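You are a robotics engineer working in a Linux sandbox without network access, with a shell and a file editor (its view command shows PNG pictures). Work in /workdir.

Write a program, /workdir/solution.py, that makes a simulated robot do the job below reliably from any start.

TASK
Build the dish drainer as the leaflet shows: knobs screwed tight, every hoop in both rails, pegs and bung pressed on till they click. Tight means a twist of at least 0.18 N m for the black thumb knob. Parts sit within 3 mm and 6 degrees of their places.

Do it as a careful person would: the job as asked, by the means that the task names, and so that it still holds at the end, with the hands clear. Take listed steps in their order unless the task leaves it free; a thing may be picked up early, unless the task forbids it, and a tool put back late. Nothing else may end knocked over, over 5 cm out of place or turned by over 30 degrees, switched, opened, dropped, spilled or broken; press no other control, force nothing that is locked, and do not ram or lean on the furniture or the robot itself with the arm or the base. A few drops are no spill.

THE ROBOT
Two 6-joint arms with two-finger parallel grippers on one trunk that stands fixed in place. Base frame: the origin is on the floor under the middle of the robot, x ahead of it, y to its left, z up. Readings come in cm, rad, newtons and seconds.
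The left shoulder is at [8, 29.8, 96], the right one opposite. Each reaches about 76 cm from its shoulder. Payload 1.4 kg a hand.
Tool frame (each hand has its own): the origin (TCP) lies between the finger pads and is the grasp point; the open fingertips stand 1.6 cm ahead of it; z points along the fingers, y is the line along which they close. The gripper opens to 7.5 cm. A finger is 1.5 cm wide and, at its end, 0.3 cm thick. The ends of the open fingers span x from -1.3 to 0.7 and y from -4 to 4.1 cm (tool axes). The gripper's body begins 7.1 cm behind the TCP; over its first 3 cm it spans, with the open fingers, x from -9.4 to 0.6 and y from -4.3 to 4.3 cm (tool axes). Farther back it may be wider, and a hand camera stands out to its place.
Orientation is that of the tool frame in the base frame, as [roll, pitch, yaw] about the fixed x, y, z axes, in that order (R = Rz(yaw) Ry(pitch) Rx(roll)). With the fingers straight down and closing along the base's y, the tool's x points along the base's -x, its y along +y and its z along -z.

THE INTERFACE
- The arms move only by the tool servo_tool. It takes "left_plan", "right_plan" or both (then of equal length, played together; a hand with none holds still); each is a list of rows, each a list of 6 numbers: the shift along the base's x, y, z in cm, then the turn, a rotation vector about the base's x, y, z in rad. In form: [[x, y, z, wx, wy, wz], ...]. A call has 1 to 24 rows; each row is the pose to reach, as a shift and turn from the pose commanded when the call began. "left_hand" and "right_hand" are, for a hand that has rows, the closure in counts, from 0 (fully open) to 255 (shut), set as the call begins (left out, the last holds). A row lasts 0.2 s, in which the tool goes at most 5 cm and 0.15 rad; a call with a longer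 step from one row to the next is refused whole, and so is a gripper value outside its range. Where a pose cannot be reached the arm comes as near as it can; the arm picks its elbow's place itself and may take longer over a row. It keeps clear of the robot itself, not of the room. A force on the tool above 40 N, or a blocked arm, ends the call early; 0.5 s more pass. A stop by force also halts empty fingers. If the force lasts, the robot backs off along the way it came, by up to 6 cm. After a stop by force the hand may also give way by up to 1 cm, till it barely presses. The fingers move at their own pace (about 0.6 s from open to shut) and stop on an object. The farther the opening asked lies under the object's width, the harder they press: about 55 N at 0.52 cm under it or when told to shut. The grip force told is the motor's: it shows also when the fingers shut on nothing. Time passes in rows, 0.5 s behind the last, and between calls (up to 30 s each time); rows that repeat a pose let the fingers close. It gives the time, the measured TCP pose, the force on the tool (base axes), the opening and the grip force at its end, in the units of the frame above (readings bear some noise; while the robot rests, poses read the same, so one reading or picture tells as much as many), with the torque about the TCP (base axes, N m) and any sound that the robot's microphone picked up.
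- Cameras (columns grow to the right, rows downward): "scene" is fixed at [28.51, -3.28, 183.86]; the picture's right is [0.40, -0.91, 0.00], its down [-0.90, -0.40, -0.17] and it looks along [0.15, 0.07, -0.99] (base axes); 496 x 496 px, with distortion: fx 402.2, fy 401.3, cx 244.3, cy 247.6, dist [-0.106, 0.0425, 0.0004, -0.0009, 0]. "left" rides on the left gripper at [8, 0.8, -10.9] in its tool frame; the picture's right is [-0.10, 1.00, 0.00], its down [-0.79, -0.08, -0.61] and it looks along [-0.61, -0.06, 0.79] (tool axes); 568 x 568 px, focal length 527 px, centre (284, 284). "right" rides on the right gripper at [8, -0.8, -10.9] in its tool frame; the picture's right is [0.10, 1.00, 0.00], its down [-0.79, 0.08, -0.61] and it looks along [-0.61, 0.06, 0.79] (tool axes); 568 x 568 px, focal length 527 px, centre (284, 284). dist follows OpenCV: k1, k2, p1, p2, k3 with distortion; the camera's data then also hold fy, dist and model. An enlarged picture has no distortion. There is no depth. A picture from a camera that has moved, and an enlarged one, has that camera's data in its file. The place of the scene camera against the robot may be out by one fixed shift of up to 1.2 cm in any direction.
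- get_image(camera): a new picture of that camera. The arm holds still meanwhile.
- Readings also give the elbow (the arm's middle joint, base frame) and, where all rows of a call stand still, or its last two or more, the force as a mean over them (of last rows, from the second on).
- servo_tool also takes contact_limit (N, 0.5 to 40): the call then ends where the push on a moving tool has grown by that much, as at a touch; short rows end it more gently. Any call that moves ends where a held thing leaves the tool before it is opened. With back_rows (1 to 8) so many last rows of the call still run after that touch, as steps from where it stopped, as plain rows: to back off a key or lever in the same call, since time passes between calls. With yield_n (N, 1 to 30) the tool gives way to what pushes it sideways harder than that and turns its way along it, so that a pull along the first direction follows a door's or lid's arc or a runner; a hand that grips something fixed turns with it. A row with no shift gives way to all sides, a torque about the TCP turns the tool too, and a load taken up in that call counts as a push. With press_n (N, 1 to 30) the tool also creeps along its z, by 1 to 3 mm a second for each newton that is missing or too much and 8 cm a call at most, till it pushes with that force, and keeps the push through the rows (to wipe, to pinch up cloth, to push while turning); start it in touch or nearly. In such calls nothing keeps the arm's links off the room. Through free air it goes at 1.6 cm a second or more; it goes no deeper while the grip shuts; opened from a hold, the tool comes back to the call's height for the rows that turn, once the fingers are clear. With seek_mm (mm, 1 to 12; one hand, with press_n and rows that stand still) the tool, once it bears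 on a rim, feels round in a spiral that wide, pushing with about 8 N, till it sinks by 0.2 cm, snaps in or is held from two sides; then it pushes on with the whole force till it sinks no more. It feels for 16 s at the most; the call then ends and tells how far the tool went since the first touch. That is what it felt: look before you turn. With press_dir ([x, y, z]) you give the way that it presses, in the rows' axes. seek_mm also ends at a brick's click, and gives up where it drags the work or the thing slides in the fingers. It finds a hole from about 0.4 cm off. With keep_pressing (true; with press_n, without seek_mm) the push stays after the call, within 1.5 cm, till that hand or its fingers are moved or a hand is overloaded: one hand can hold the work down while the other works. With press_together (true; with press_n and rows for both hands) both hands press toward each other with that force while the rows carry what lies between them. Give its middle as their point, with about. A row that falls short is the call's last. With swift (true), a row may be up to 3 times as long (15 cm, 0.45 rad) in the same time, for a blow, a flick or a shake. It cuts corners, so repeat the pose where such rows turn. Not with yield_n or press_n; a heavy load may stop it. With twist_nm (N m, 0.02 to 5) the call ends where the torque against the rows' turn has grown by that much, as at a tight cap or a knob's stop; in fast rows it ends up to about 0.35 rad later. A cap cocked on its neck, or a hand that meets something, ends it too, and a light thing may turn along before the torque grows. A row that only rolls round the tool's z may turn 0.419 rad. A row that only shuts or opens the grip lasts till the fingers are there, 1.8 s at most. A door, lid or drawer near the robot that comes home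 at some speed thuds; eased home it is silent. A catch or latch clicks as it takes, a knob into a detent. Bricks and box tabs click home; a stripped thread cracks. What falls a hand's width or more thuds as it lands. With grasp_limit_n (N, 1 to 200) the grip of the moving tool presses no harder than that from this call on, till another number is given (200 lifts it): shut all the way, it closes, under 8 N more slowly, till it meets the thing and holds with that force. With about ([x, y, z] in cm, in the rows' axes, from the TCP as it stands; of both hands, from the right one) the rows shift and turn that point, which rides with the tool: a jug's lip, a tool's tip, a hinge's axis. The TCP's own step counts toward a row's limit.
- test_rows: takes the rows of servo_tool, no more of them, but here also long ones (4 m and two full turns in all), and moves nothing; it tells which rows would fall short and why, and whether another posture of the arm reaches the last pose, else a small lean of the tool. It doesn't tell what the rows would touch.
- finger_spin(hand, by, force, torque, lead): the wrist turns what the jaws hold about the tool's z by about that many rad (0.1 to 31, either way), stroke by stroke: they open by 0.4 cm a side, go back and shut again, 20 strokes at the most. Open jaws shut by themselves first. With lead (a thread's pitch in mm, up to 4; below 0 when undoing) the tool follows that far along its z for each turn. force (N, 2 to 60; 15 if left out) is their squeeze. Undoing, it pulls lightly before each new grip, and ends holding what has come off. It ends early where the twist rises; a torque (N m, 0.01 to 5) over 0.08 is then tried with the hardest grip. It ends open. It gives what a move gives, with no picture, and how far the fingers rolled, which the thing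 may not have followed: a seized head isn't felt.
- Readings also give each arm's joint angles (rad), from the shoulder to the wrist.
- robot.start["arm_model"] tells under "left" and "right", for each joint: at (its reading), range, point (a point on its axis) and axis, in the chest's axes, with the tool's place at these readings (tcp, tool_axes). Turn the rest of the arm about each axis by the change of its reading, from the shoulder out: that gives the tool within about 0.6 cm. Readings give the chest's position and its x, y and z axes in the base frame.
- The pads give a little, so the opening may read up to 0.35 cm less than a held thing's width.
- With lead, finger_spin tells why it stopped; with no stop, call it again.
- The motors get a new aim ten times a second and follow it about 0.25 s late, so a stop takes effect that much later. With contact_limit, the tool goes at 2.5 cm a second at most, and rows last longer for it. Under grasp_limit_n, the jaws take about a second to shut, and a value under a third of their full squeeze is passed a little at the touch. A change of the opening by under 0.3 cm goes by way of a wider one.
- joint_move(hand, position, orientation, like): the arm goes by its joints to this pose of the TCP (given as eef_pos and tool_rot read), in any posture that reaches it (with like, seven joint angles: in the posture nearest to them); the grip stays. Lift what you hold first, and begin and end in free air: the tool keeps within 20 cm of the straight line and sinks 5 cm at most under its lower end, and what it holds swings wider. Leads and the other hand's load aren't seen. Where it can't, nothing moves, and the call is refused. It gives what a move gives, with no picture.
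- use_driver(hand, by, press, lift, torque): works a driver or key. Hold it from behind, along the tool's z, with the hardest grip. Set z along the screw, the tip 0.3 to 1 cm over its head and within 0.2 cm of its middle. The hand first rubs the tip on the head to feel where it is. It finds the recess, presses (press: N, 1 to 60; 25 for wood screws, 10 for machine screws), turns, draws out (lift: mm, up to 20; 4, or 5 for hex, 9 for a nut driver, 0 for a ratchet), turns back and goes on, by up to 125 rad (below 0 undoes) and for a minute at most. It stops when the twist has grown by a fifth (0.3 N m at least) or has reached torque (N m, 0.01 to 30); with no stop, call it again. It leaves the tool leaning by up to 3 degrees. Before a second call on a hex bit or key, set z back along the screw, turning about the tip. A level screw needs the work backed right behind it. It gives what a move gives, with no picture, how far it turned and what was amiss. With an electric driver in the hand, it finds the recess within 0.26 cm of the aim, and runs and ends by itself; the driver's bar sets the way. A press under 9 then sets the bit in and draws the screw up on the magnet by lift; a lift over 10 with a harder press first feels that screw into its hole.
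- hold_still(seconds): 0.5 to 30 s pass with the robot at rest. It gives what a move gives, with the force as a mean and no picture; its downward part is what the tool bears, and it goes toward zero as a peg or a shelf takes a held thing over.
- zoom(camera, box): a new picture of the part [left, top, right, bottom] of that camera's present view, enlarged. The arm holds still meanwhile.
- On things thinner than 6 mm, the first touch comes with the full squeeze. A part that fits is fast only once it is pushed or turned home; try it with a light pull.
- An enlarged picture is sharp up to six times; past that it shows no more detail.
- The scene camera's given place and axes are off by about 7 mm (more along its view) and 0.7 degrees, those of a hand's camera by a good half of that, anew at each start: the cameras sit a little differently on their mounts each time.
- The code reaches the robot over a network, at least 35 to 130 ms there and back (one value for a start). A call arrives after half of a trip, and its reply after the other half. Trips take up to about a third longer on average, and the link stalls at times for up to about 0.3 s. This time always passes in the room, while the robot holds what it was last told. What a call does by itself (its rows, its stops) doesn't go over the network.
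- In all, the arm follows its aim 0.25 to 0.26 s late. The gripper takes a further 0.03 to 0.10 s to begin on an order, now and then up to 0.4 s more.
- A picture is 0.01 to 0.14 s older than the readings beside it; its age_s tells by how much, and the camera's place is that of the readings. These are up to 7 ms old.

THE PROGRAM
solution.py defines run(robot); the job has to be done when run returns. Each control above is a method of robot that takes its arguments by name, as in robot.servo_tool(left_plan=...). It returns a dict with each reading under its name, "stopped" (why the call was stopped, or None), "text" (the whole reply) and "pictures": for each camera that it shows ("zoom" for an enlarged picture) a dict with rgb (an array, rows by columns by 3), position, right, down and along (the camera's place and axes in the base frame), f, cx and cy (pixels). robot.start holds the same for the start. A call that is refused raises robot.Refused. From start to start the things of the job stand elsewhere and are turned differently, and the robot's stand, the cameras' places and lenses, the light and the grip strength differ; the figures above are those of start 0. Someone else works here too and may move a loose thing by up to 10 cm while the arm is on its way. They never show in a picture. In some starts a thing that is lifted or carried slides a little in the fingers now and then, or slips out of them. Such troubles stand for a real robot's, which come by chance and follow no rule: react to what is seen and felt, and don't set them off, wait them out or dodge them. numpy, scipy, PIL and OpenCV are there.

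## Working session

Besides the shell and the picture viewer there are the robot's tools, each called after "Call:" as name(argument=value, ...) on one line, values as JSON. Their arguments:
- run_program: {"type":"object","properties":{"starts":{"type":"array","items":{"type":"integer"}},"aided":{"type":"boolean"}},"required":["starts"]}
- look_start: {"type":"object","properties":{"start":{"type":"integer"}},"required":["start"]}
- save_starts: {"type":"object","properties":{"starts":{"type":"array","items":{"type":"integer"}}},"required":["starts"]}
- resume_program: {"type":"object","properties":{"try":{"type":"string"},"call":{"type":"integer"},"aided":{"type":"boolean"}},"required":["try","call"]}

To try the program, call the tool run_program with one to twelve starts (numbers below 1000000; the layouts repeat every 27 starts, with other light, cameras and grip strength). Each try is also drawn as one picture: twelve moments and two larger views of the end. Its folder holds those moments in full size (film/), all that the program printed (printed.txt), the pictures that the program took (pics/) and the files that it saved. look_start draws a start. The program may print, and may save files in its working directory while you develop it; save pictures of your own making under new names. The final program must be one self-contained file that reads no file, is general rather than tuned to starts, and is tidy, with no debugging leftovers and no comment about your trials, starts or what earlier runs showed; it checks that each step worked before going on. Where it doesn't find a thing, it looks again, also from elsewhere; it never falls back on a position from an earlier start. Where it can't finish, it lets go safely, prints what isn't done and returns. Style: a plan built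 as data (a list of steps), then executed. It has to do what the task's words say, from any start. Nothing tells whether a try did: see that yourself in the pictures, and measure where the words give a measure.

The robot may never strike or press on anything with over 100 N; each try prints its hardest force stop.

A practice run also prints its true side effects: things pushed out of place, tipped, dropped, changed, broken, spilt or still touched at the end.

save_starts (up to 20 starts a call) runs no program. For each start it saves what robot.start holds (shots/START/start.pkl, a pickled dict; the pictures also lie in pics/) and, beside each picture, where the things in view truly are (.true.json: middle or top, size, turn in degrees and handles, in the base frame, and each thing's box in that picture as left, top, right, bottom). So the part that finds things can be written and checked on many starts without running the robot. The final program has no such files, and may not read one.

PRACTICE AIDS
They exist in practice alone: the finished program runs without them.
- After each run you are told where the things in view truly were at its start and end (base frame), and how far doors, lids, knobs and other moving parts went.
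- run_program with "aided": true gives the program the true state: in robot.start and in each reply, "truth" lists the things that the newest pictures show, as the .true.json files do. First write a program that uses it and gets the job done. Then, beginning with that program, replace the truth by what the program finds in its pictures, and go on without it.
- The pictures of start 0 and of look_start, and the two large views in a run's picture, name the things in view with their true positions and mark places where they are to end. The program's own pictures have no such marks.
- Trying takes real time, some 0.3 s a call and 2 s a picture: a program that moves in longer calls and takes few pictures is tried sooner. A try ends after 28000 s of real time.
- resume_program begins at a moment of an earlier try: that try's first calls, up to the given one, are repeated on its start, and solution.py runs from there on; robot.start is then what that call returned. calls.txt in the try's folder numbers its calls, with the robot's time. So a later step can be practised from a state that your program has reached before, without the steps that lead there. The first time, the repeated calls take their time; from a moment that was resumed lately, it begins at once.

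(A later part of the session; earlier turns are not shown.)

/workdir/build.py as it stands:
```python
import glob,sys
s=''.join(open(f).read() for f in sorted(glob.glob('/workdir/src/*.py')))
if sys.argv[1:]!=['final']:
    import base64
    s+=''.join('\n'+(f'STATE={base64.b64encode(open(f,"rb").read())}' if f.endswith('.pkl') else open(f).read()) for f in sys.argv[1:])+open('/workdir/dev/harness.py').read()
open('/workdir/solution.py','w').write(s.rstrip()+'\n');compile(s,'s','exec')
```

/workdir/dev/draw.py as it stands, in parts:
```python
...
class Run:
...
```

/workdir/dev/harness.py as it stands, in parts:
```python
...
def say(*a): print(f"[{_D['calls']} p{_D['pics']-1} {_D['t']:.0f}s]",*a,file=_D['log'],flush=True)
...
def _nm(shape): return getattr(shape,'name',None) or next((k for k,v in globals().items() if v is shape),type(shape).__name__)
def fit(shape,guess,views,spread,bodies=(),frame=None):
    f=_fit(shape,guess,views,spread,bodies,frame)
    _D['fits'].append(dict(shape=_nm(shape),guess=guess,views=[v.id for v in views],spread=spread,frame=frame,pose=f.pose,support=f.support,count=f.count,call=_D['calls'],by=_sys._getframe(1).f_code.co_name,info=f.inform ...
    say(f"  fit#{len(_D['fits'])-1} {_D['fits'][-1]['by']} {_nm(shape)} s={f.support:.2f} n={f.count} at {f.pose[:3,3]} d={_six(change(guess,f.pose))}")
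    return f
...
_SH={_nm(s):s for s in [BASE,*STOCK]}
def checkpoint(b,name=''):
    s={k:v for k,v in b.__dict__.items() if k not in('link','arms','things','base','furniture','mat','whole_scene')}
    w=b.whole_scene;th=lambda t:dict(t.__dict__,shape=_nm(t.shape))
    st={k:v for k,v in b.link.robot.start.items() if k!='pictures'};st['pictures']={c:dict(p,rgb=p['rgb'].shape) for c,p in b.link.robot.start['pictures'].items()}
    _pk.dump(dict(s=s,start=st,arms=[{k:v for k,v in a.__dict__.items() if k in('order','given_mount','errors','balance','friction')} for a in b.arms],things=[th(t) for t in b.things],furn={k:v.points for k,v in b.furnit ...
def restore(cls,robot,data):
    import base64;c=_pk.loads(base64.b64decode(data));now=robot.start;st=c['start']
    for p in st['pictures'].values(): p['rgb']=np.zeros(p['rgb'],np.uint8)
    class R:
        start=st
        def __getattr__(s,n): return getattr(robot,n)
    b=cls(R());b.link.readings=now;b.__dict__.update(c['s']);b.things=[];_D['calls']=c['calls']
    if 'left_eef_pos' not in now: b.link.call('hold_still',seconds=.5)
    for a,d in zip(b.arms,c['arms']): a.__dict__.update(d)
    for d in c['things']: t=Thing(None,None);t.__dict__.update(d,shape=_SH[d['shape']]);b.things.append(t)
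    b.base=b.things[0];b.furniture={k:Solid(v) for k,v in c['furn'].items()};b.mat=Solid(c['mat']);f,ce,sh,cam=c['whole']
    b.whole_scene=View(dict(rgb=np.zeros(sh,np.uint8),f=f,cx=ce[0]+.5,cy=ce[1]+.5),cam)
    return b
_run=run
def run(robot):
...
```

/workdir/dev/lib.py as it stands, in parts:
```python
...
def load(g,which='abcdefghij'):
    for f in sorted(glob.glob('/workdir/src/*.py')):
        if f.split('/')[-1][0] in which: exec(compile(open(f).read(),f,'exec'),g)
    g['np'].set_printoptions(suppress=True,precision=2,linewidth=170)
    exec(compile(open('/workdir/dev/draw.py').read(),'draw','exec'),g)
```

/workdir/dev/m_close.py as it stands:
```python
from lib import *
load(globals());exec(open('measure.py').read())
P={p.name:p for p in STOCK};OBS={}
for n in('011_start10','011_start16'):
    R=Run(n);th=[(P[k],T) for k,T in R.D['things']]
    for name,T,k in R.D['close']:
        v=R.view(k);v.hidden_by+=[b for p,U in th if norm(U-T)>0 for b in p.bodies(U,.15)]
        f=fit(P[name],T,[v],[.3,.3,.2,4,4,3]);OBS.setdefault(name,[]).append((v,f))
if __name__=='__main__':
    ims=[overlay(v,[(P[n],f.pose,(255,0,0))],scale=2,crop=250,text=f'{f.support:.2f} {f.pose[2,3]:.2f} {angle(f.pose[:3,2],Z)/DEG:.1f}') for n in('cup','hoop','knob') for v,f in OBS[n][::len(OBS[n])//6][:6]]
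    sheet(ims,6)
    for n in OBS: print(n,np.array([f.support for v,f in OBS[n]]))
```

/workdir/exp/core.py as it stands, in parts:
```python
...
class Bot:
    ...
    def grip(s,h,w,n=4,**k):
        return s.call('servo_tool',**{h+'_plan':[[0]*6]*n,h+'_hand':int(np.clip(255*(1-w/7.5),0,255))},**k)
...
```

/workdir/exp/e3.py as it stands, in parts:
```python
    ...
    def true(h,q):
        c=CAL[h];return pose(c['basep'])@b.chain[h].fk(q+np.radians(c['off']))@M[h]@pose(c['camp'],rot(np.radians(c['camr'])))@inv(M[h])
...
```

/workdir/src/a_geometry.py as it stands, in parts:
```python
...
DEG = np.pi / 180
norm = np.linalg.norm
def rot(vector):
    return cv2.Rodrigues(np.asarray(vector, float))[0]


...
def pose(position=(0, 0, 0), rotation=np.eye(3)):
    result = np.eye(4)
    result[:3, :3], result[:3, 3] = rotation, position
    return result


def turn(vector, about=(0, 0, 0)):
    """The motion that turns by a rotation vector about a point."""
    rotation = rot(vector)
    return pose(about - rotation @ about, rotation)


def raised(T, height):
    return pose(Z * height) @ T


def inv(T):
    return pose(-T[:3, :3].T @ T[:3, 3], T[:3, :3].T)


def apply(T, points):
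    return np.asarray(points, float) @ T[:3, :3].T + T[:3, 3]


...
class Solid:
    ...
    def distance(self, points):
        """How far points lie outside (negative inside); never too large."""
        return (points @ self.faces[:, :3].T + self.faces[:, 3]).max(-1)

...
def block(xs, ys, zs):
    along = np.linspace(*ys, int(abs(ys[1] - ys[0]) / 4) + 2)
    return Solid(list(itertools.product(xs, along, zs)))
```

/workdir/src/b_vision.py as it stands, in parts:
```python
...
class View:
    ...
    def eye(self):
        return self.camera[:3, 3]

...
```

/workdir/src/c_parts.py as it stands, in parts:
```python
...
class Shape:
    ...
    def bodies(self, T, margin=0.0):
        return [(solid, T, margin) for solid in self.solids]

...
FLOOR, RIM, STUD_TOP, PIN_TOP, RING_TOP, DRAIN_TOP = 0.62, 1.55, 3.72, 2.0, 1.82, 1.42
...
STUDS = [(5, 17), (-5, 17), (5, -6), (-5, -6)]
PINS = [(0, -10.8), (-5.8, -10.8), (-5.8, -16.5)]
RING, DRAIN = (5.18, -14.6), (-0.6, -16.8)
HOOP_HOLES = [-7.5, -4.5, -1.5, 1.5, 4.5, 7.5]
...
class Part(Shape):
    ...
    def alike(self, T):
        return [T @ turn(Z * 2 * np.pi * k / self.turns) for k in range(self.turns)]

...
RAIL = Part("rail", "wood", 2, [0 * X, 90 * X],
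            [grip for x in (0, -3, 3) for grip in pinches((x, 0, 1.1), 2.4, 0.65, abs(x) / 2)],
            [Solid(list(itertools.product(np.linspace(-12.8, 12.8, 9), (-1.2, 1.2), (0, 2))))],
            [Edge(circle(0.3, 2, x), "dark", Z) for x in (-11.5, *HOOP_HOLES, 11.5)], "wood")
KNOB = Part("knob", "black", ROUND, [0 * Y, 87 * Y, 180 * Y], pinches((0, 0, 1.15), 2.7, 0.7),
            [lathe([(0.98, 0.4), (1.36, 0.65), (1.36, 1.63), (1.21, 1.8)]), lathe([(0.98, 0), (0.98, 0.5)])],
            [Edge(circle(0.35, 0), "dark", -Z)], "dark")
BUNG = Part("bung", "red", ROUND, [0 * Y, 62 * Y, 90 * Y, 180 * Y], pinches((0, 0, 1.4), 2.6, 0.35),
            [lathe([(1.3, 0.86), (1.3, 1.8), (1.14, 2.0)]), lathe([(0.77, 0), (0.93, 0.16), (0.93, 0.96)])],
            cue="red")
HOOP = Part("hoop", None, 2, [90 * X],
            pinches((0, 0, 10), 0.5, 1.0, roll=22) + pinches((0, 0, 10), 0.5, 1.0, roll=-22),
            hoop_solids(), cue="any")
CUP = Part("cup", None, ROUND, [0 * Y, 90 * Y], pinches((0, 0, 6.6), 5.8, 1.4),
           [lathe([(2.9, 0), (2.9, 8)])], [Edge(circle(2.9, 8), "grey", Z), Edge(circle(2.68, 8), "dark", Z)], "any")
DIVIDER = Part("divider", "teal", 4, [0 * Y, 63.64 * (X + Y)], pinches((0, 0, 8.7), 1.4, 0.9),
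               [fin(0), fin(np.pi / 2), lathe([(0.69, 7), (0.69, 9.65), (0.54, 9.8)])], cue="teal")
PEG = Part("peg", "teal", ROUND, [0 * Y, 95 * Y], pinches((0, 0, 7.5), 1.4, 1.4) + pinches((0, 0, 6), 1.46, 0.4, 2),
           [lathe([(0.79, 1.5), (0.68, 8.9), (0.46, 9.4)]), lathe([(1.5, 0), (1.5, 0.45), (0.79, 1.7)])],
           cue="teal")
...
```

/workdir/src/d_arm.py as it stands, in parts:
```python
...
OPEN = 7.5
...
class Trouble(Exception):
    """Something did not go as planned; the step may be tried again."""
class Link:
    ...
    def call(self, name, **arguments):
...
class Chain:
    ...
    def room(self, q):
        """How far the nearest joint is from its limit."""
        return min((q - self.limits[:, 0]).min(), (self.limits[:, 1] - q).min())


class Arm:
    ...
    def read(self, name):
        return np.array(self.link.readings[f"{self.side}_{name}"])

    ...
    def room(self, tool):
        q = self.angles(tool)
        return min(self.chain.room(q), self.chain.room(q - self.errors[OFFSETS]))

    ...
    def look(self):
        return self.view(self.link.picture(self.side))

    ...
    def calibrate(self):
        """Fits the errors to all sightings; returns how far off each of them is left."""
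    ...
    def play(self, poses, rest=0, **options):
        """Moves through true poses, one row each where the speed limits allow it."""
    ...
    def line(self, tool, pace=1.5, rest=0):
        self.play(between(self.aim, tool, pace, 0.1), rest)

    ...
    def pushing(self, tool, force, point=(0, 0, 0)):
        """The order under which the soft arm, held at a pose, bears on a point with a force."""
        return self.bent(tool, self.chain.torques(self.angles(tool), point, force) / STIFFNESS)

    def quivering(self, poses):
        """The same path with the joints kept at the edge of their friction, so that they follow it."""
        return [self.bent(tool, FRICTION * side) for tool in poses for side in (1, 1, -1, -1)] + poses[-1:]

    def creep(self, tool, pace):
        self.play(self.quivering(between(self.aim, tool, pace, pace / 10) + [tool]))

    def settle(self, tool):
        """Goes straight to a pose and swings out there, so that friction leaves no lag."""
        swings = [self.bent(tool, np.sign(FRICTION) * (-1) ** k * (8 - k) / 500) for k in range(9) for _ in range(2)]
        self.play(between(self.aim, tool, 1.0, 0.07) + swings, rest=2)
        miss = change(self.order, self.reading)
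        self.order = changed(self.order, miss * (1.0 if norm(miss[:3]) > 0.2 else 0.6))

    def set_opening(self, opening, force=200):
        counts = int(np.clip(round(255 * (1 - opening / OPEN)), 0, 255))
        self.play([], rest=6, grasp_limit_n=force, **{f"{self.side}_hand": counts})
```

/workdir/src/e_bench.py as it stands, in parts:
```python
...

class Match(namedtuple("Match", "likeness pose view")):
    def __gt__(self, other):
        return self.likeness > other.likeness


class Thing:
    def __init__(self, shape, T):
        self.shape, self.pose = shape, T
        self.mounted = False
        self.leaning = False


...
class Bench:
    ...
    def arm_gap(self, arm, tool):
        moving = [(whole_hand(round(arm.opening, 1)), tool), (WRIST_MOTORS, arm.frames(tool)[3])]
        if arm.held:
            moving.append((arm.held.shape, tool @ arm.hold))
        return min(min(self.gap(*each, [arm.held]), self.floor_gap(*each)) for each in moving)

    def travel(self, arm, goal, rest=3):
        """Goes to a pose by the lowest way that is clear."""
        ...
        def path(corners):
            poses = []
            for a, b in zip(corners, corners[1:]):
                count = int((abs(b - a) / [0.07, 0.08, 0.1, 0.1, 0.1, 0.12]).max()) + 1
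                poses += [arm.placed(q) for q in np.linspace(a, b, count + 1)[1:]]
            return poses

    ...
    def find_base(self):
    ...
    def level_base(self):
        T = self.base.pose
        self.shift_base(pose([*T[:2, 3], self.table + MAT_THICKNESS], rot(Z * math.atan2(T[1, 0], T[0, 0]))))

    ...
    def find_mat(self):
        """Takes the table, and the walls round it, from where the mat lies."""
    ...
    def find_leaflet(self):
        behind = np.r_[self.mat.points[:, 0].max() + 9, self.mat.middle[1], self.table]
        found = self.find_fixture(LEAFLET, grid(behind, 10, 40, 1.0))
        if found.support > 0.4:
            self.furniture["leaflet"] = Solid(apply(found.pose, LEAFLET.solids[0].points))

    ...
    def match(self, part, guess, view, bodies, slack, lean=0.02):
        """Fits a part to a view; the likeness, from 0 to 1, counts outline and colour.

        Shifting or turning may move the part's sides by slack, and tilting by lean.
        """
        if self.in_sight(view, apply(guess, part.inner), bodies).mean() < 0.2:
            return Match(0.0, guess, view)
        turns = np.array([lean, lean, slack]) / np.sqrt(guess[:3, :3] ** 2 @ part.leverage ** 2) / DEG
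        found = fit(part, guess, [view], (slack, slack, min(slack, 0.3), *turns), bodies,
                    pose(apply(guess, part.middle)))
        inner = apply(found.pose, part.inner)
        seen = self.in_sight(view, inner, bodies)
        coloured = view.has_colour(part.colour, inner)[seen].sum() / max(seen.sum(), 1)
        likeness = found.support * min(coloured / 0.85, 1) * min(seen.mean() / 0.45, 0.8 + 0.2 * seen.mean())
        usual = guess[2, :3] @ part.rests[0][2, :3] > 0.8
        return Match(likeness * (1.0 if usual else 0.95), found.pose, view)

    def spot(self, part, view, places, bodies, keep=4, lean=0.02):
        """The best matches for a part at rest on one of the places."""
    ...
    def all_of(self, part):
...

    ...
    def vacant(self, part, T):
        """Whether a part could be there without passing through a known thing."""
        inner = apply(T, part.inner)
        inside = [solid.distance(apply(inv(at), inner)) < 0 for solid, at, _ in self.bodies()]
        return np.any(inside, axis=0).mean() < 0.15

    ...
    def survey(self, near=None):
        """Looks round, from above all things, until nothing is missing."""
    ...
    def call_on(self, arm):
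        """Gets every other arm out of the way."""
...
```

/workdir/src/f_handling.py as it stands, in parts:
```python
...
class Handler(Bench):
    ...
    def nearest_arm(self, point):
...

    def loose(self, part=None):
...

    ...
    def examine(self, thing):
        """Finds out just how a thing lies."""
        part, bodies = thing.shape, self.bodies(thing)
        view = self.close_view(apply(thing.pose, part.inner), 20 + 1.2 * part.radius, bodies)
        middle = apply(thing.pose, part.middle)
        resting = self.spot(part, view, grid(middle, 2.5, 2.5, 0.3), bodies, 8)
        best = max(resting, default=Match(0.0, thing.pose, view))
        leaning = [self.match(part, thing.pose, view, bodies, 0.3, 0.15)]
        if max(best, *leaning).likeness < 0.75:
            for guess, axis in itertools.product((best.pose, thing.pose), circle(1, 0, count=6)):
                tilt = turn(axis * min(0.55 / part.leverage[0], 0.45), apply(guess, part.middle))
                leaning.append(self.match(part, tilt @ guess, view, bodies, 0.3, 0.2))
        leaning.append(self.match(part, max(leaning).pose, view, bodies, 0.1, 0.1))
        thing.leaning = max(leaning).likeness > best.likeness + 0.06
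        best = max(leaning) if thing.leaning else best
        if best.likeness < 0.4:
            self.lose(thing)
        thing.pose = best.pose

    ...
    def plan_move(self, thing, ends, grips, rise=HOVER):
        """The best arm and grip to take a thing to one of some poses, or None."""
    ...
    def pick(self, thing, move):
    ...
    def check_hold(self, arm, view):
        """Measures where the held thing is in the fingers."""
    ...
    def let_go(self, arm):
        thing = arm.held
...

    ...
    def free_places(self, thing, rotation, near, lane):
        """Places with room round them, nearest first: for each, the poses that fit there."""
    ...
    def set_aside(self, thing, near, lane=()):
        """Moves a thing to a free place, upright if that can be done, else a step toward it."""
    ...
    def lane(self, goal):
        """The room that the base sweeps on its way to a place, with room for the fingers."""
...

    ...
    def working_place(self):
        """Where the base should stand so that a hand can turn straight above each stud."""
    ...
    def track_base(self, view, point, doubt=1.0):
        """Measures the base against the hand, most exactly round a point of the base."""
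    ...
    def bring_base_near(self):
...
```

View /workdir/runs/012_start9/film.png

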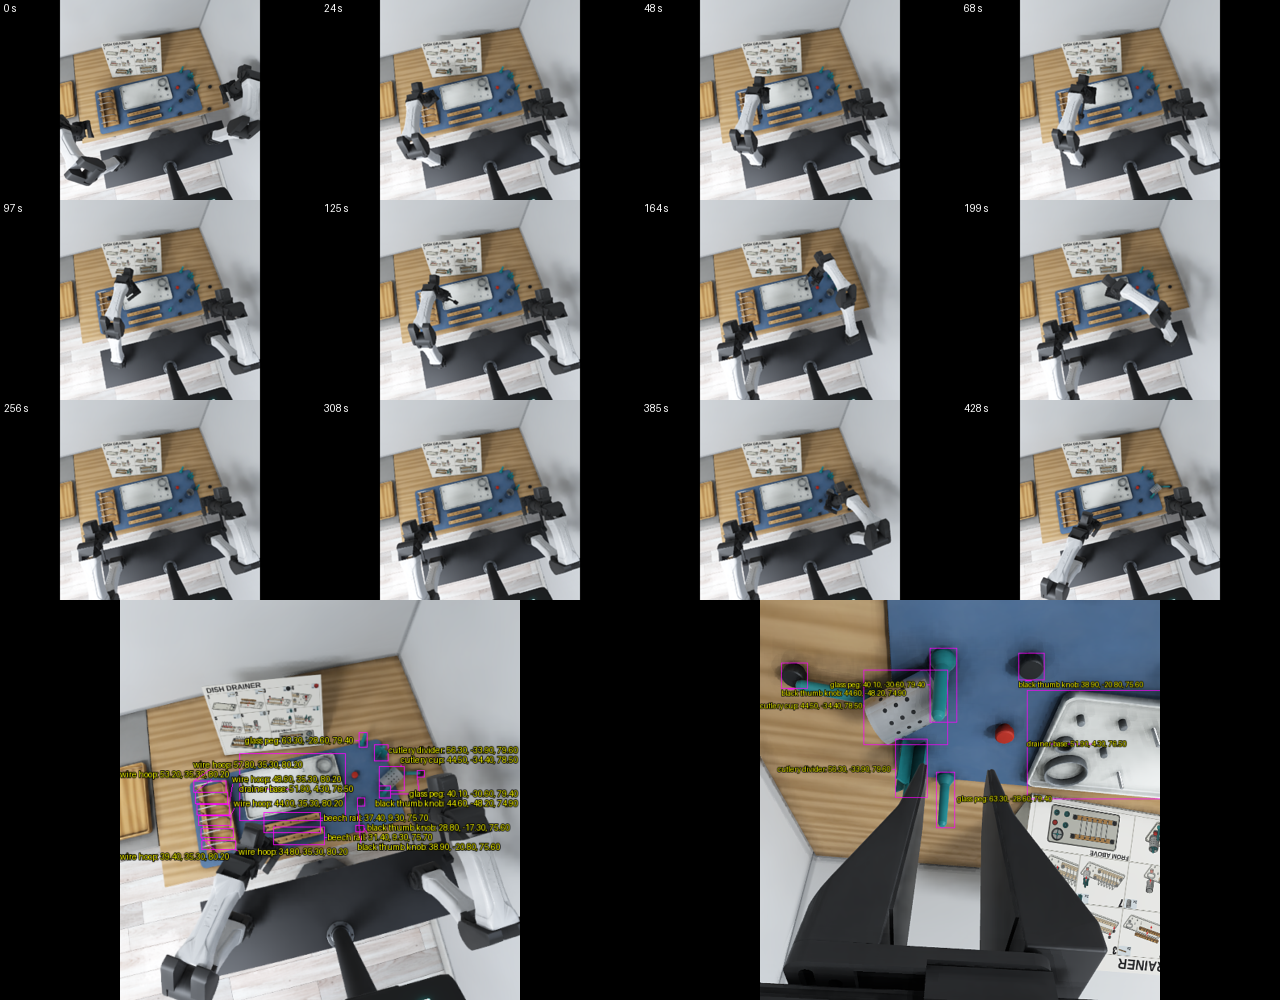

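```bash
cd /workdir; cat dev/lib.py dev/draw.py dev/ed.py dev/t.py; python - <<'E'
import pickle,numpy as np
np.set_printoptions(suppress=True,precision=2)
c=pickle.load(open('runs/012_start9/cp_130.pkl','rb'))
for t in c['things']: print(t['shape'],t['pose'][:3,3],t['pose'][:3,2])
print(c['s']['table'],c['s']['area'])
print(c['mat'].min(0),c['mat'].max(0))
E
cat runs/012_start9/printed.txt; python -c "
import json
for t in json.load(open('/workdir/shots/9/pics/000_scene.true.json')): print(t)
" 2>&1 | cut -c1-220 | head -30
```

```text
import os;os.environ["OPENBLAS_NUM_THREADS"]="1"
import glob,pickle,sys,time
def load(g,which='abcdefghij'):
    for f in sorted(glob.glob('/workdir/src/*.py')):
        if f.split('/')[-1][0] in which: exec(compile(open(f).read(),f,'exec'),g)
    g['np'].set_printoptions(suppress=True,precision=2,linewidth=170)
    exec(compile(open('/workdir/dev/draw.py').read(),'draw','exec'),g)
def overlay(view,items,bodies=(),scale=1,crop=False,text=''):
    im=cv2.resize(np.clip(view.rgb,0,255).astype(np.uint8),None,fx=scale,fy=scale,interpolation=cv2.INTER_CUBIC);U=[]
    for shape,T,col in items:
        P,N,c=shape.visible_edges(T,view,bodies);u=(view.project(P)+.5)*scale-.5;U.append(u)
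        for a in u: cv2.circle(im,tuple(int(round(x*16)) for x in a),12,col,-1,cv2.LINE_AA,4)
    U=np.vstack(U) if U else []
    if crop and len(U):
        c=(U.min(0)+U.max(0))/2;r=int(min((U.max(0)-U.min(0)).max()*.6+12,im.shape[0]/2));c=np.clip(c,r,im.shape[0]-r).astype(int)
        im=im[c[1]-r:c[1]+r,c[0]-r:c[0]+r]
    if crop: im=cv2.resize(im,(crop,crop),interpolation=cv2.INTER_AREA)
    im=np.ascontiguousarray(im)
    if text: cv2.putText(im,text,(3,12),0,.42,(0,0,0),3);cv2.putText(im,text,(3,12),0,.42,(255,255,0),1)
    return im
def sheet(ims,cols,path='/workdir/tmp/a.png'):
    ims=list(ims)
    while len(ims)%cols: ims.append(ims[0]*0)
    cv2.imwrite(path,np.vstack([np.hstack(ims[i:i+cols]) for i in range(0,len(ims),cols)])[...,::-1])
class Run:
    balance=1.
    def __init__(s,name):
        s.dir=sorted(glob.glob(f'/workdir/runs/{name}'))[-1];s.D=pickle.load(open(s.dir+'/log.pkl','rb'))
        s.files=sorted([f for f in glob.glob(s.dir+'/pics/*.png') if not f.split('/')[-1].startswith('000_')],key=lambda f:int(f.split('/')[-1].split('_')[0]))
        s.views=s.D['views'];s.fits=s.D['fits']
    def view(s,k):
        v=s.views[k]
        return View(dict(v,rgb=cv2.imread(s.files[v['n']])[...,::-1]),v['camera'],[(Solid(p),T,m) for p,T,m in v['hidden']],v.get('balance',s.balance))
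    def pic(s,n): return s.view(max(k for k,v in enumerate(s.views) if v['n']==n))
def six(v): return np.asarray(v)*[1,1,1,57.3,57.3,57.3]
def ed(f,*pairs):
    import glob
    p=glob.glob(f'/workdir/src/{f}_*.py')[0] if len(f)==1 else '/workdir/'+f;s=open(p).read()
    for a,b in zip(pairs[::2],pairs[1::2]):
        if isinstance(a,tuple):
            i=s.index(a[0]);j=s.index(a[1],i+1) if a[1] else len(s);s=s[:i]+b+s[j:]
        else:
            assert s.count(a)==1,(s.count(a),a);s=s.replace(a,b)
    open(p,'w').write(s)
__name__='x';exec(open('m_close.py').read());ims=[]
def do(n,make,par,fixed=()):
    obs=[(v,f.pose) for v,f in OBS[n] if f.support>.43];print(n,end=' ')
    S,Ts=measure(make,par,obs,(7,5,4,3,3),fixed,psig=(.1,.1,.1,.02,.02,.02));print('  z',np.array([T[2,3] for T in Ts]),np.array([fit(S,T,[v],[.1,.1,.1,1,1,1]).support for (v,_),T in zip(obs,Ts)]))
print([Run(n).D['base'][2,3] for n in('011_start10','011_start16')])
def hoop(c,cz,r,s,k,n):
    P=np.array([(s,0,0)]+[(s-c+c*np.cos(a)*(k if 0<a<1.5 else 1),0,10-cz+cz*np.sin(a)*(k if 0<a<1.5 else 1)) for a in np.linspace(0,np.pi/2,n+1)]);P=np.r_[P,P[::-1]*[-1,1,1]]
    return Shape([wire(a,b,r) for a,b in zip(P,P[1:])],cue='any')
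for n in(2,3,4): do('hoop',hoop,dict(c=2,cz=2,r=.25,s=5,k=1,n=n),('s','n'))
do('knob',lambda r0,z0,z1,r1,z2,r2,h:Shape([lathe([(r0,z0),(r1,z1),(r1,z2),(r2,h)]),lathe([(r0,0),(r0,z0+.1)])],cue='dark'),dict(r0=1,z0=.45,z1=.7,r1=1.35,z2=1.6,r2=1.2,h=1.8),('h',))
do('cup',lambda r,ri,c,h,rb:Shape([lathe([(rb-c,0),(rb,c),(r,h)])],[Edge(circle(r,h),'grey',Z),Edge(circle(ri,h),'dark',Z)],'any'),dict(r=2.9,ri=2.7,c=.1,h=8,rb=2.9),('r',))
do('peg',lambda r0,z0,r1,z1,z2,r2,h,r3:Shape([lathe([(r0,0),(r0,z0),(r1,z1)]),lathe([(r1,z1-.2),(r3,z2),(r2,h)])],cue='teal'),dict(r0=1.48,z0=.5,r1=.73,z1=1.95,z2=8.85,r2=.45,h=9.4,r3=.73),('h',))
do('bung',lambda r0,z0,r1,z1,r2,h,c:Shape([lathe([(r0-c,0),(r0,c),(r0,z0+.1)]),lathe([(r1,z0),(r1,z1),(r2,h)])],cue='red'),dict(r0=.9,z0=.86,r1=1.3,z1=1.8,r2=1.12,h=2,c=.14))
do('divider',lambda a,t,z0,c,r1,z2,r2,h:Shape([Solid([[x*k+y*(1-k),y*k+x*(1-k),z] for x0,z in((a-c,0),(a,c),(a,z0)) for x in(x0,-x0) for y in(t,-t)]) for k in(0,1)]+[lathe([(r1,z0-.2),(r1,z2),(r2,h)])],cue='teal'),dict(a=2.5,t=.12,z0=7.2,c=.32,r1=.7,z2=9.6,r2=.55,h=9.8),('h',))
BASE [51.67  4.76 74.28] [-0.  0.  1.]
hoop stand [46.72 36.01 74.45] [-0.01  0.01  1.  ]
hoop [58.2  35.62 75.02] [-0.01  0.01  1.  ]
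hoop [53.61 35.78 74.96] [-0.01  0.01  1.  ]
hoop [49.01 35.93 74.89] [-0.01  0.01  1.  ]
hoop [44.41 36.09 74.82] [-0.01  0.01  1.  ]
hoop [39.82 36.25 74.75] [-0.01  0.01  1.  ]
hoop [35.22 36.41 74.69] [-0.01  0.01  1.  ]
cup [37.1  35.18 77.27] [ 1.   -0.07  0.03]
divider [ 55.86 -34.62  74.23] [ 0.01 -0.01  1.  ]
peg [ 33.52 -10.58  74.36] [-0.    0.03  1.  ]
peg [ 62.68 -28.69  74.55] [-0.01  0.03  1.  ]
bung [ 49.76 -21.7   74.19] [ 0.01 -0.02  1.  ]
knob [ 28.24 -16.79  74.42] [0.02 0.01 1.  ]
knob [ 38.34 -20.45  74.47] [0.01 0.   1.  ]
peg [ 44.99 -36.2   74.24] [-0.02  0.01  1.  ]
knob [ 43.42 -47.86  73.71] [-0.02  0.01  1.  ]
rail [31.1  10.41 74.47] [-0.03 -0.01  1.  ]
rail [36.33  9.99 75.55] [ 0.99 -0.02 -0.11]
knob [ 25.94 -41.01  74.05] [ 0.   -0.01  1.  ]
73.58322456978446 [[ 22.86 -55.74]
 [ 82.2   64.96]]
[ 26.86 -36.74  34.28] [64.2  45.96 74.28]
Traceback (most recent call last):
  File "solution.py", line 1633, in run
    try: _run(robot)
         ~~~~^^^^^^^
  File "solution.py", line 1558, in run
    b.bring_base_near();b.link.call('hold_still',seconds=.5);checkpoint(b)
    ~~~~~~~~~~~~~~~~~^^
  File "solution.py", line 1542, in bring_base_near
    self.set_aside(thing, foot + 34 * X, [lane])
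    ~~~~~~~~~~~~~~^^^^^^^^^^^^^^^^^^^^^^^^^^^^^^
  File "solution.py", line 1601, in g
    try: r=f(self,*a,**k)
           ~^^^^^^^^^^^^^
  File "solution.py", line 1445, in set_aside
    raise Trouble(f"the {part.name} cannot be gripped where it lies")
<run_path>.Trouble: the rail cannot be gripped where it lies
calls 151 pics 50 sim 427.6 real 314 cpu 102
time_s
things
```

```bash
cd /workdir; cat > dev/off.py <<'E'
# offline: b=offline('012_start9',130)
import sys;sys.path.insert(0,'/workdir/dev')
from lib import *
load(globals())
import base64
_h=open('/workdir/dev/harness.py').read()
_D={}
exec(_h[_h.index('def _nm'):_h.index('def fit(')]);exec(_h[_h.index('_SH='):_h.index('def checkpoint')]);exec(_h[_h.index('def restore'):_h.index('_run=run')])
def offline(name,n):
    R=Run(name);rd=[m[3] for m in R.D['moves'] if m[0]<=n][-1]
    class Rob:
        start=rd
        class Refused(Exception): pass
    b=restore(globals().get('Builder',Handler),Rob(),base64.b64encode(open(f'{R.dir}/cp_{n}.pkl','rb').read()))
    return b,R
def plot(b,extra=(),path='/workdir/tmp/a.png'):
    im=np.full((420,780,3),255,np.uint8);px=lambda P:np.c_[390-P[:,1]*6,(85-P[:,0])*6].astype(np.int32)
    def poly(P,c,t=1): cv2.polylines(im,[cv2.convexHull(px(P))],True,c,t)
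    poly(b.mat.points,(255,150,100))
    for s in b.furniture.values(): poly(s.points,(150,150,150))
    for t in b.things:
        for s in t.shape.solids: poly(apply(t.pose,s.points),(0,0,0))
    for P in extra: poly(P,(0,0,255))
    cv2.imwrite(path,im)
E
cat > tmp/t1.py <<'E'
exec(open('/workdir/dev/off.py').read())
b,R=offline('012_start9',130)
b.all_of(CUP)[0].pose=pose((41.6,-28,74.28))
r=b.all_of(RAIL)[1]; r.pose=R.fits[1277]['pose'];print(r.pose)
t=time.time();goal=b.working_place();print(goal,time.time()-t);lane=b.lane(goal)
ex=[lane.points]
for ends in itertools.islice(b.free_places(r,np.eye(3),np.array([40,30,0.]),[lane]),10):
    t1=time.time();m=b.plan_move(r,ends,RAIL.grips)
    print(ends[0][:3,3],len(ends),m and (m.cost,m.arm.side),t1-t,time.time()-t1);t=time.time()
    ex.append(apply(ends[0],RAIL.points))
plot(b,ex)
E
python tmp/t1.py
```

```text
Traceback (most recent call last):
  File "/workdir/tmp/t1.py", line 2, in <module>
    b,R=offline('012_start9',130)
        ~~~~~~~^^^^^^^^^^^^^^^^^^
  File "<string>", line 14, in offline
  File "<string>", line 2, in restore
NameError: name '_pk' is not defined
```

View /workdir/tmp/a.png

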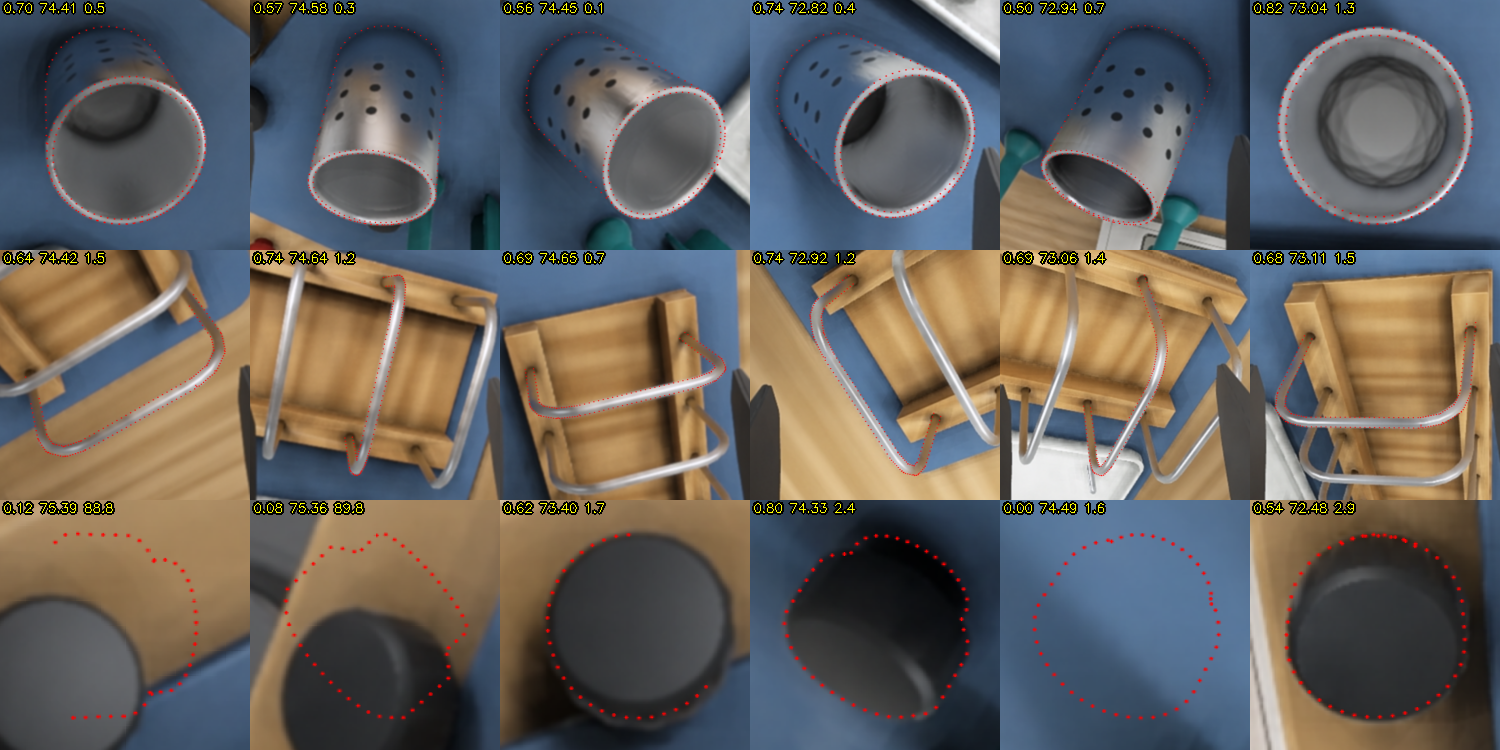

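```bash
cd /workdir; sed -i 's/^import base64/import base64,pickle as _pk/' dev/off.py; python tmp/t1.py
```

```text
[[ 0.02 -1.   -0.02 37.3 ]
 [ 1.    0.02  0.    9.75]
 [-0.   -0.02  1.   74.22]
 [ 0.    0.    0.    1.  ]]
[37.67  2.76 74.28] 3.18056058883667
[40.86 49.26 73.58] 2 (np.float64(3.075224392781384), 'left') 3.947136878967285 0.4970979690551758
[45.36 49.26 73.58] 2 (np.float64(3.096072209714404), 'left') 0.044576168060302734 0.3793787956237793
[49.86 49.26 73.58] 2 (np.float64(3.171414184784049), 'left') 0.08561205863952637 0.35117006301879883
[40.86 53.76 73.58] 6 (np.float64(2.581217612764144), 'left') 0.1202082633972168 0.25020432472229004
[45.36 53.76 73.58] 6 (np.float64(2.6996537310280178), 'left') 0.04047584533691406 0.23998761177062988
[49.86 53.76 73.58] 6 (np.float64(2.911386053020199), 'left') 0.07600927352905273 0.283447265625
[40.86 58.26 73.58] 2 (np.float64(2.73155603971596), 'left') 0.16198444366455078 0.18425703048706055
[45.36 58.26 73.58] 2 (np.float64(2.9003237789017815), 'left') 0.031174421310424805 0.23387408256530762
[49.86 58.26 73.58] 2 (np.float64(3.191271482790408), 'left') 0.07675027847290039 0.3276674747467041
[ 42.36 -42.24  73.58] 2 (np.float64(5.869368873526841), 'right') 2.286167860031128 1.3883686065673828
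```

View /workdir/tmp/a.png

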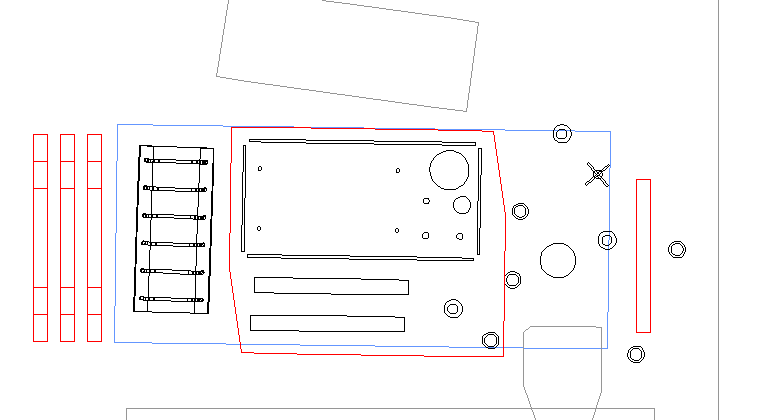

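```bash
cd /workdir; cat > tmp/e.py <<'E'
import sys;sys.path.insert(0,'dev');from ed import ed
ed('e',
('class Match(','class Thing'),'''class Match(namedtuple("Match", "likeness pose view count", defaults=(1000,))):
    """Matches in one view are ranked by how many edges speak for them."""

    @property
    def evidence(self):
        return (self.likeness - 0.35) * self.count

    def __gt__(self, other):
        return self.evidence > other.evidence


''',
'found.pose, view)\n\n    def spot','found.pose, view, found.count)\n\n    def spot',
'return np.any(inside, axis=0).mean() < 0.15','''within = [solid.distance(apply(inv(T) @ thing.pose, thing.shape.skin)).min()
                  for thing in self.things for solid in part.solids]
        return np.any(inside, axis=0).mean() < 0.15 and min(within) > -0.9''')
ed('f','max(leaning).likeness > best.likeness + 0.06','max(leaning).evidence > best.evidence + 0.06 * best.count')
E
python tmp/e.py
cat > src/g_building.py <<'E'
# ---------------------------------------------------------------- building

# A step brings a part to its seat on the base. It meets what guides it at entry above the seat,
# with its feet (points of the part), and is then laid down, screwed or clicked on.
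Step = namedtuple("Step", "part seat entry fasten feet", defaults=([(0, 0, 0)],))
RAIL_TOP = FLOOR + 2.0
PLAN = (
    [Step(RAIL, pose((x, 5.5, FLOOR), rot(Z * 90 * DEG)), STUD_TOP - FLOOR, "lay", [11.5 * X, -11.5 * X])
     for x in (5, -5)]
    + [Step(KNOB, pose((*stud, RAIL_TOP)), STUD_TOP - RAIL_TOP, "screw") for stud in STUDS]
    + [Step(BUNG, pose((*DRAIN, DRAIN_TOP - 0.86)), 0.86, "click")]
    + [Step(HOOP, pose((0, 5.5 + y, FLOOR)), 2.0, "lay", [5 * X, -5 * X]) for y in HOOP_HOLES]
    + [Step(CUP, pose((*RING, FLOOR)), RING_TOP - FLOOR, "lay")]
    + [Step(DIVIDER, pose((*RING, FLOOR + 0.2)), 7.8, "lay")]
    + [Step(PEG, pose((*pin, FLOOR)), PIN_TOP - FLOOR, "click") for pin in PINS]
)


class Builder(Handler):
    """Carries out the steps of the plan."""

    def prepare(self):
        self.furniture["unseen"] = block((18, 150), (-150, 150), (0, 88))
        self.call_on(None)
        self.find_base()
        self.find_mat()
        self.find_leaflet()
        for arm in self.arms:
            self.call_on(arm)
            self.calibrate(arm)
        self.survey()

    def fetch(self, step):
        """Picks up a part in a grip that can mount it, first putting it where that is possible."""
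        part, seat = step.part, self.base.pose @ step.seat
        grips = [grip for grip in part.grips if step.fasten != "screw" or grip.cost == 0]
        foot = self.nearest_arm(seat[:3, 3]).chain.foot
        for _ in range(5):
            thing = min(self.loose(part), key=lambda thing: norm((thing.pose[:3, 3] - foot)[:2]))
            self.examine(thing)
            move = self.plan_move(thing, part.alike(seat), grips, step.entry + 3)
            if move:
                self.pick(thing, move)
                return move.arm, step._replace(seat=inv(self.base.pose) @ move.end)
            self.set_aside(thing, apply(self.base.pose, (0, -3, 0)))
        raise Trouble(f"the {part.name} cannot be gripped as it has to be")

    def above(self, arm, step, height):
        """The tool's pose that holds the part so high above its seat."""
        return self.base.pose @ raised(step.seat, height) @ inv(arm.hold)

    def standoff(self, arm, step):
        """Where the feet of the held part are, seen from their places."""
        return apply(inv(self.base.pose @ step.seat) @ arm.tool @ arm.hold, step.feet) - step.feet

    def sight(self, arm, step, doubt=1.0):
        view = arm.look()
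        self.check_hold(arm, view)
        self.track_base(view, step.seat[:3, 3], doubt)
        say("   standoff", self.standoff(arm, step).ravel(), "hold", arm.hold[:3, 3], "basez", self.base.pose[2, 3] - self.table)

    def align(self, arm, step):
        self.travel(arm, self.above(arm, step, step.entry + 3))
        self.sight(arm, step, 2.0)
        for _ in range(4):
            arm.settle(self.above(arm, step, step.entry + 0.45))
            self.sight(arm, step)
            if norm(self.standoff(arm, step)[:, :2], axis=1).max() < 0.06:
                break

    def enter(self, arm, step):
        """Lowers the part onto its guides, feeling round for them if need be."""
        def entered():
            say("   enter", self.standoff(arm, step).ravel(), step.entry, arm.read("contact_force"))
            return self.standoff(arm, step)[:, 2].max() < step.entry - 0.4

        low = self.above(arm, step, step.entry - 0.8)
        arm.creep(low, 0.2)
        middle = apply(low, arm.hold[:3, 3])
        span = norm(step.feet[0])
        for radius in (0.2, 0.35, 0.5):
            if entered():
                return True
            rounds = [pose(radius * np.array([np.cos(a), np.sin(a), -0.5]))
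                      @ turn(Z * (radius / span * np.sin(1.5 * a) if span else 0), middle) @ low
                      for a in np.linspace(0, 4 * np.pi, 17)]
            arm.play(arm.quivering(rounds + [low]))
        return entered()

    def press(self, arm, step, force, height=0.0):
        tool = self.above(arm, step, height)
        arm.line(arm.pushing(tool, -force * Z, arm.hold[:3, 3]), 0.4, rest=3)
        say("   press", force, self.standoff(arm, step).ravel(), arm.read("contact_force"), arm.read("torque"), self.link.readings.get("sound"))

    def lay(self, arm, step):
        arm.creep(self.above(arm, step, -0.2), 0.3)
        self.press(arm, step, 3)
        self.sight(arm, step)
        self.press(arm, step, 0)

    def mount(self, step):
        arm, step = self.fetch(step)
        thing = arm.held
        for _ in range(3):
            self.align(arm, step)
            if self.enter(arm, step):
                break
        else:
            raise Trouble(f"the {step.part.name} does not go in")
        getattr(self, step.fasten)(arm, step)
        self.let_go(arm)
        thing.mounted, thing.pose = True, self.base.pose @ step.seat
        view = arm.look()
        self.track_base(view, step.seat[:3, 3])
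        fit(step.part, thing.pose, [view], (0.03, 0.03, 0.4, 0.5, 0.5, 0.2), self.bodies(thing))
        self.level_base()


E
cat > exp/x5.py <<'E'
def cp(b,n=''): b.link.call('hold_still',seconds=.5);checkpoint(b,n)
def run(robot):
    b=restore(Builder,robot,STATE)
    b.all_of(CUP)[0].pose=pose((41.6,-28,74.28))
    b.all_of(RAIL)[1].pose=pose((37.3,9.75,74.28),rot(Z*89*DEG))
    b.bring_base_near();cp(b,'pulled')
    for s in PLAN[:2]: b.mount(s);cp(b,'rail')
E
python build.py exp/x5.py runs/012_start9/cp_130.pkl; sed -n 126,134p runs/012_start9/calls.txt | cut -c1-150
```

```text
126 367.2 s servo_tool
127 367.3 s get_image
128 371.8 s servo_tool
129 371.9 s get_image
130 373.8 s hold_still
131 381.2 s servo_tool
132 384.6 s servo_tool
133 384.7 s get_image
134 388.2 s servo_tool
```

Call:
resume_program(try="012_start9", call=130, aided=true)

```text
start 9: the program ran to its end; ended at 439 s after 24 calls; force stops 0; side effects: none; picture: runs/013_start9/film.png
truly, at the start (base frame, cm): drainer base middle [51.9, 4.3, 76.5], turned -90.0 degrees; beech rail middle [31.4, 9.3, 75.7], turned -90.0 degrees; beech rail middle [37.4, 9.3, 75.7], turned -90.0 degrees; wire hoop middle [34.8, 35.3, 80.2], turned -90.0 degrees; wire hoop middle [39.4, 35.3, 80.2], turned -90.0 degrees; wire hoop middle [44.0, 35.3, 80.2], turned -90.0 degrees; wire hoop middle [48.6, 35.3, 80.2], turned -90.0 degrees; wire hoop middle [53.2, 35.3, 80.2], turned -90.0 degrees; wire hoop middle [57.8, 35.3, 80.2], turned -90.0 degrees; cutlery cup middle [42.2, -28.4, 78.7], turned -179.0 degrees; cutlery divider middle [56.3, -33.9, 79.6], turned -48.0 degrees; black thumb knob middle [27.1, -41.4, 74.9], turned 160.0 degrees; black thumb knob middle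 [44.6, -48.1, 74.9], turned -126.0 degrees; black thumb knob middle [28.8, -17.3, 75.6], turned -133.0 degrees; black thumb knob middle [38.9, -20.8, 75.6], turned 5.0 degrees; glass peg middle [33.9, -11.0, 79.4], turned 144.0 degrees
truly, at the end (base frame, cm): drainer base middle [51.9, 4.3, 76.5], turned -90.0 degrees; beech rail middle [33.1, -0.3, 75.7], turned -90.0 degrees; beech rail middle [37.4, 9.3, 75.7], turned -90.0 degrees; wire hoop middle [34.8, 35.3, 80.2], turned -90.0 degrees; wire hoop middle [39.4, 35.3, 80.2], turned -90.0 degrees; wire hoop middle [44.0, 35.3, 80.2], turned -90.0 degrees; wire hoop middle [48.6, 35.3, 80.2], turned -90.0 degrees; wire hoop middle [53.2, 35.3, 80.2], turned -90.0 degrees; wire hoop middle [57.8, 35.3, 80.2], turned -90.0 degrees; cutlery cup middle [42.2, -28.4, 78.7], turned -179.0 degrees; cutlery divider middle [56.3, -33.9, 79.6], turned -48.0 degrees; black thumb knob middle [44.6, -48.1, 74.9], turned -126.0 degrees; black thumb knob middle [28.8, -17.3, 75.6], turned -133.0 degrees; black thumb knob middle [38.9, -20.8, 75.6], turned 5.0 degrees; glass peg middle [37.1, -33.7, 79.4], turned 82.0 degrees; glass peg middle [63.3, -28.6, 79.4], turned -106.0 degrees
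Traceback (most recent call last):
  File "solution.py", line 1758, in run
    try: _run(robot)
         ~~~~^^^^^^^
  File "solution.py", line 1681, in run
    b.bring_base_near();cp(b,'pulled')
    ~~~~~~~~~~~~~~~~~^^
  File "solution.py", line 1550, in bring_base_near
    self.set_aside(thing, foot + 34 * X, [lane])
    ~~~~~~~~~~~~~~^^^^^^^^^^^^^^^^^^^^^^^^^^^^^^
  File "solution.py", line 1726, in g
    try: r=f(self,*a,**k)
           ~^^^^^^^^^^^^^
  File "solution.py", line 1450, in set_aside
    self.pick(thing, move)
    ~~~~~~~~~^^^^^^^^^^^^^
  File "solution.py", line 1726, in g
    try: r=f(self,*a,**k)
           ~^^^^^^^^^^^^^
  File "solution.py", line 1362, in pick
    self.track(thing, arm.look(), 0.25)
    ~~~~~~~~~~^^^^^^^^^^^^^^^^^^^^^^^^^
  File "solution.py", line 1317, in track
    raise Trouble(f"the {thing.shape.name} has moved")
<run_path>.Trouble: the rail has moved
calls 154 pics 6 sim 438.5 real 95 cpu 10
```

```bash
cd /workdir; cat >> src/g_building.py <<'E'
E
cat > tmp/e.py <<'E'
import sys;sys.path.insert(0,'dev');from ed import ed
ed('g','''        self.level_base()

''','''        self.level_base()

    def recover(self):
        """Gets the hands empty and clear after a failed attempt."""
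        for arm in self.arms:
            if arm.held and arm.opening < arm.grip.width - 0.4:
                arm.held = None
            if not arm.held and arm.read("grasp_force") > 3:
                arm.set_opening(min(arm.opening + 1.0, OPEN))
            for _ in range(6):
                higher = raised(arm.tool, 2.5)
                if self.arm_gap(arm, arm.tool) < 2.0 and arm.room(higher) > 0.02:
                    arm.line(higher, 0.6)

    def attempt(self, action, *arguments):
        for tries_left in range(4, -1, -1):
            try:
                return action(*arguments)
            except Trouble:
                if not tries_left or any(arm.held for arm in self.arms):
                    raise
                self.recover()

''')
ed('exp/x5.py','b.bring_base_near()','b.attempt(b.bring_base_near)','b.mount(s)','b.attempt(b.mount,s)')
E
python tmp/e.py; python build.py exp/x5.py runs/012_start9/cp_130.pkl; cat > dev/lg.sh <<'E'
#!/bin/bash
# lg.sh run [from-call] : log without candidate fits
grep -v -E "fit#[0-9]+ (match|calibrate|<listcomp>|find_|refind)" /workdir/runs/$1/log.txt | awk -v a=${2:-0} -v b=${3:-99999} '{n=substr($1,2)+0; if(n>=a&&n<=b)print}' | tr -s ' ' | cut -c1-${4:-200}
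E
chmod +x dev/lg.sh
```

```text
(no output)
```

Call:
resume_program(try="012_start9", call=130, aided=true)

```text
start 9: the program ran to its end; ended at 888 s after 196 calls; force stops 0; side effects: none; picture: runs/014_start9/film.png
truly, at the start (base frame, cm): drainer base middle [51.9, 4.3, 76.5], turned -90.0 degrees; beech rail middle [31.4, 9.3, 75.7], turned -90.0 degrees; beech rail middle [37.4, 9.3, 75.7], turned -90.0 degrees; wire hoop middle [34.8, 35.3, 80.2], turned -90.0 degrees; wire hoop middle [39.4, 35.3, 80.2], turned -90.0 degrees; wire hoop middle [44.0, 35.3, 80.2], turned -90.0 degrees; wire hoop middle [48.6, 35.3, 80.2], turned -90.0 degrees; wire hoop middle [53.2, 35.3, 80.2], turned -90.0 degrees; wire hoop middle [57.8, 35.3, 80.2], turned -90.0 degrees; cutlery cup middle [42.2, -28.4, 78.7], turned -179.0 degrees; cutlery divider middle [56.3, -33.9, 79.6], turned -48.0 degrees; black thumb knob middle [27.1, -41.4, 74.9], turned 160.0 degrees; black thumb knob middle [44.6, -48.1, 74.9], turned -126.0 degrees; black thumb knob middle [28.8, -17.3, 75.6], turned -133.0 degrees; black thumb knob middle [38.9, -20.8, 75.6], turned 5.0 degrees; glass peg middle [33.9, -11.0, 79.4], turned 144.0 degrees
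truly, at the end (base frame, cm): drainer base middle [39.1, 2.2, 76.5], turned -94.0 degrees; beech rail middle [34.5, 8.1, 76.3], turned -94.0 degrees; beech rail middle [44.4, 7.4, 76.3], turned -94.0 degrees; wire hoop middle [34.8, 35.3, 80.2], turned -90.0 degrees; wire hoop middle [39.4, 35.3, 80.2], turned -90.0 degrees; wire hoop middle [44.0, 35.3, 80.2], turned -90.0 degrees; wire hoop middle [48.6, 35.3, 80.2], turned -90.0 degrees; wire hoop middle [53.2, 35.3, 80.2], turned -90.0 degrees; wire hoop middle [57.8, 35.3, 80.2], turned -90.0 degrees; cutlery cup middle [42.2, -28.4, 78.7], turned -179.0 degrees; cutlery divider middle [56.3, -33.9, 79.6], turned -48.0 degrees; black thumb knob middle [44.6, -48.1, 74.9], turned -126.0 degrees; black thumb knob middle [35.5, -28.1, 75.6], turned -41.0 degrees; black thumb knob middle [38.9, -20.8, 75.6], turned 5.0 degrees; glass peg middle [37.0, -33.7, 79.4], turned 81.0 degrees; glass peg middle [63.3, -28.6, 79.4], turned -106.0 degrees
calls 326 pics 48 sim 887.6 real 635 cpu 54
```

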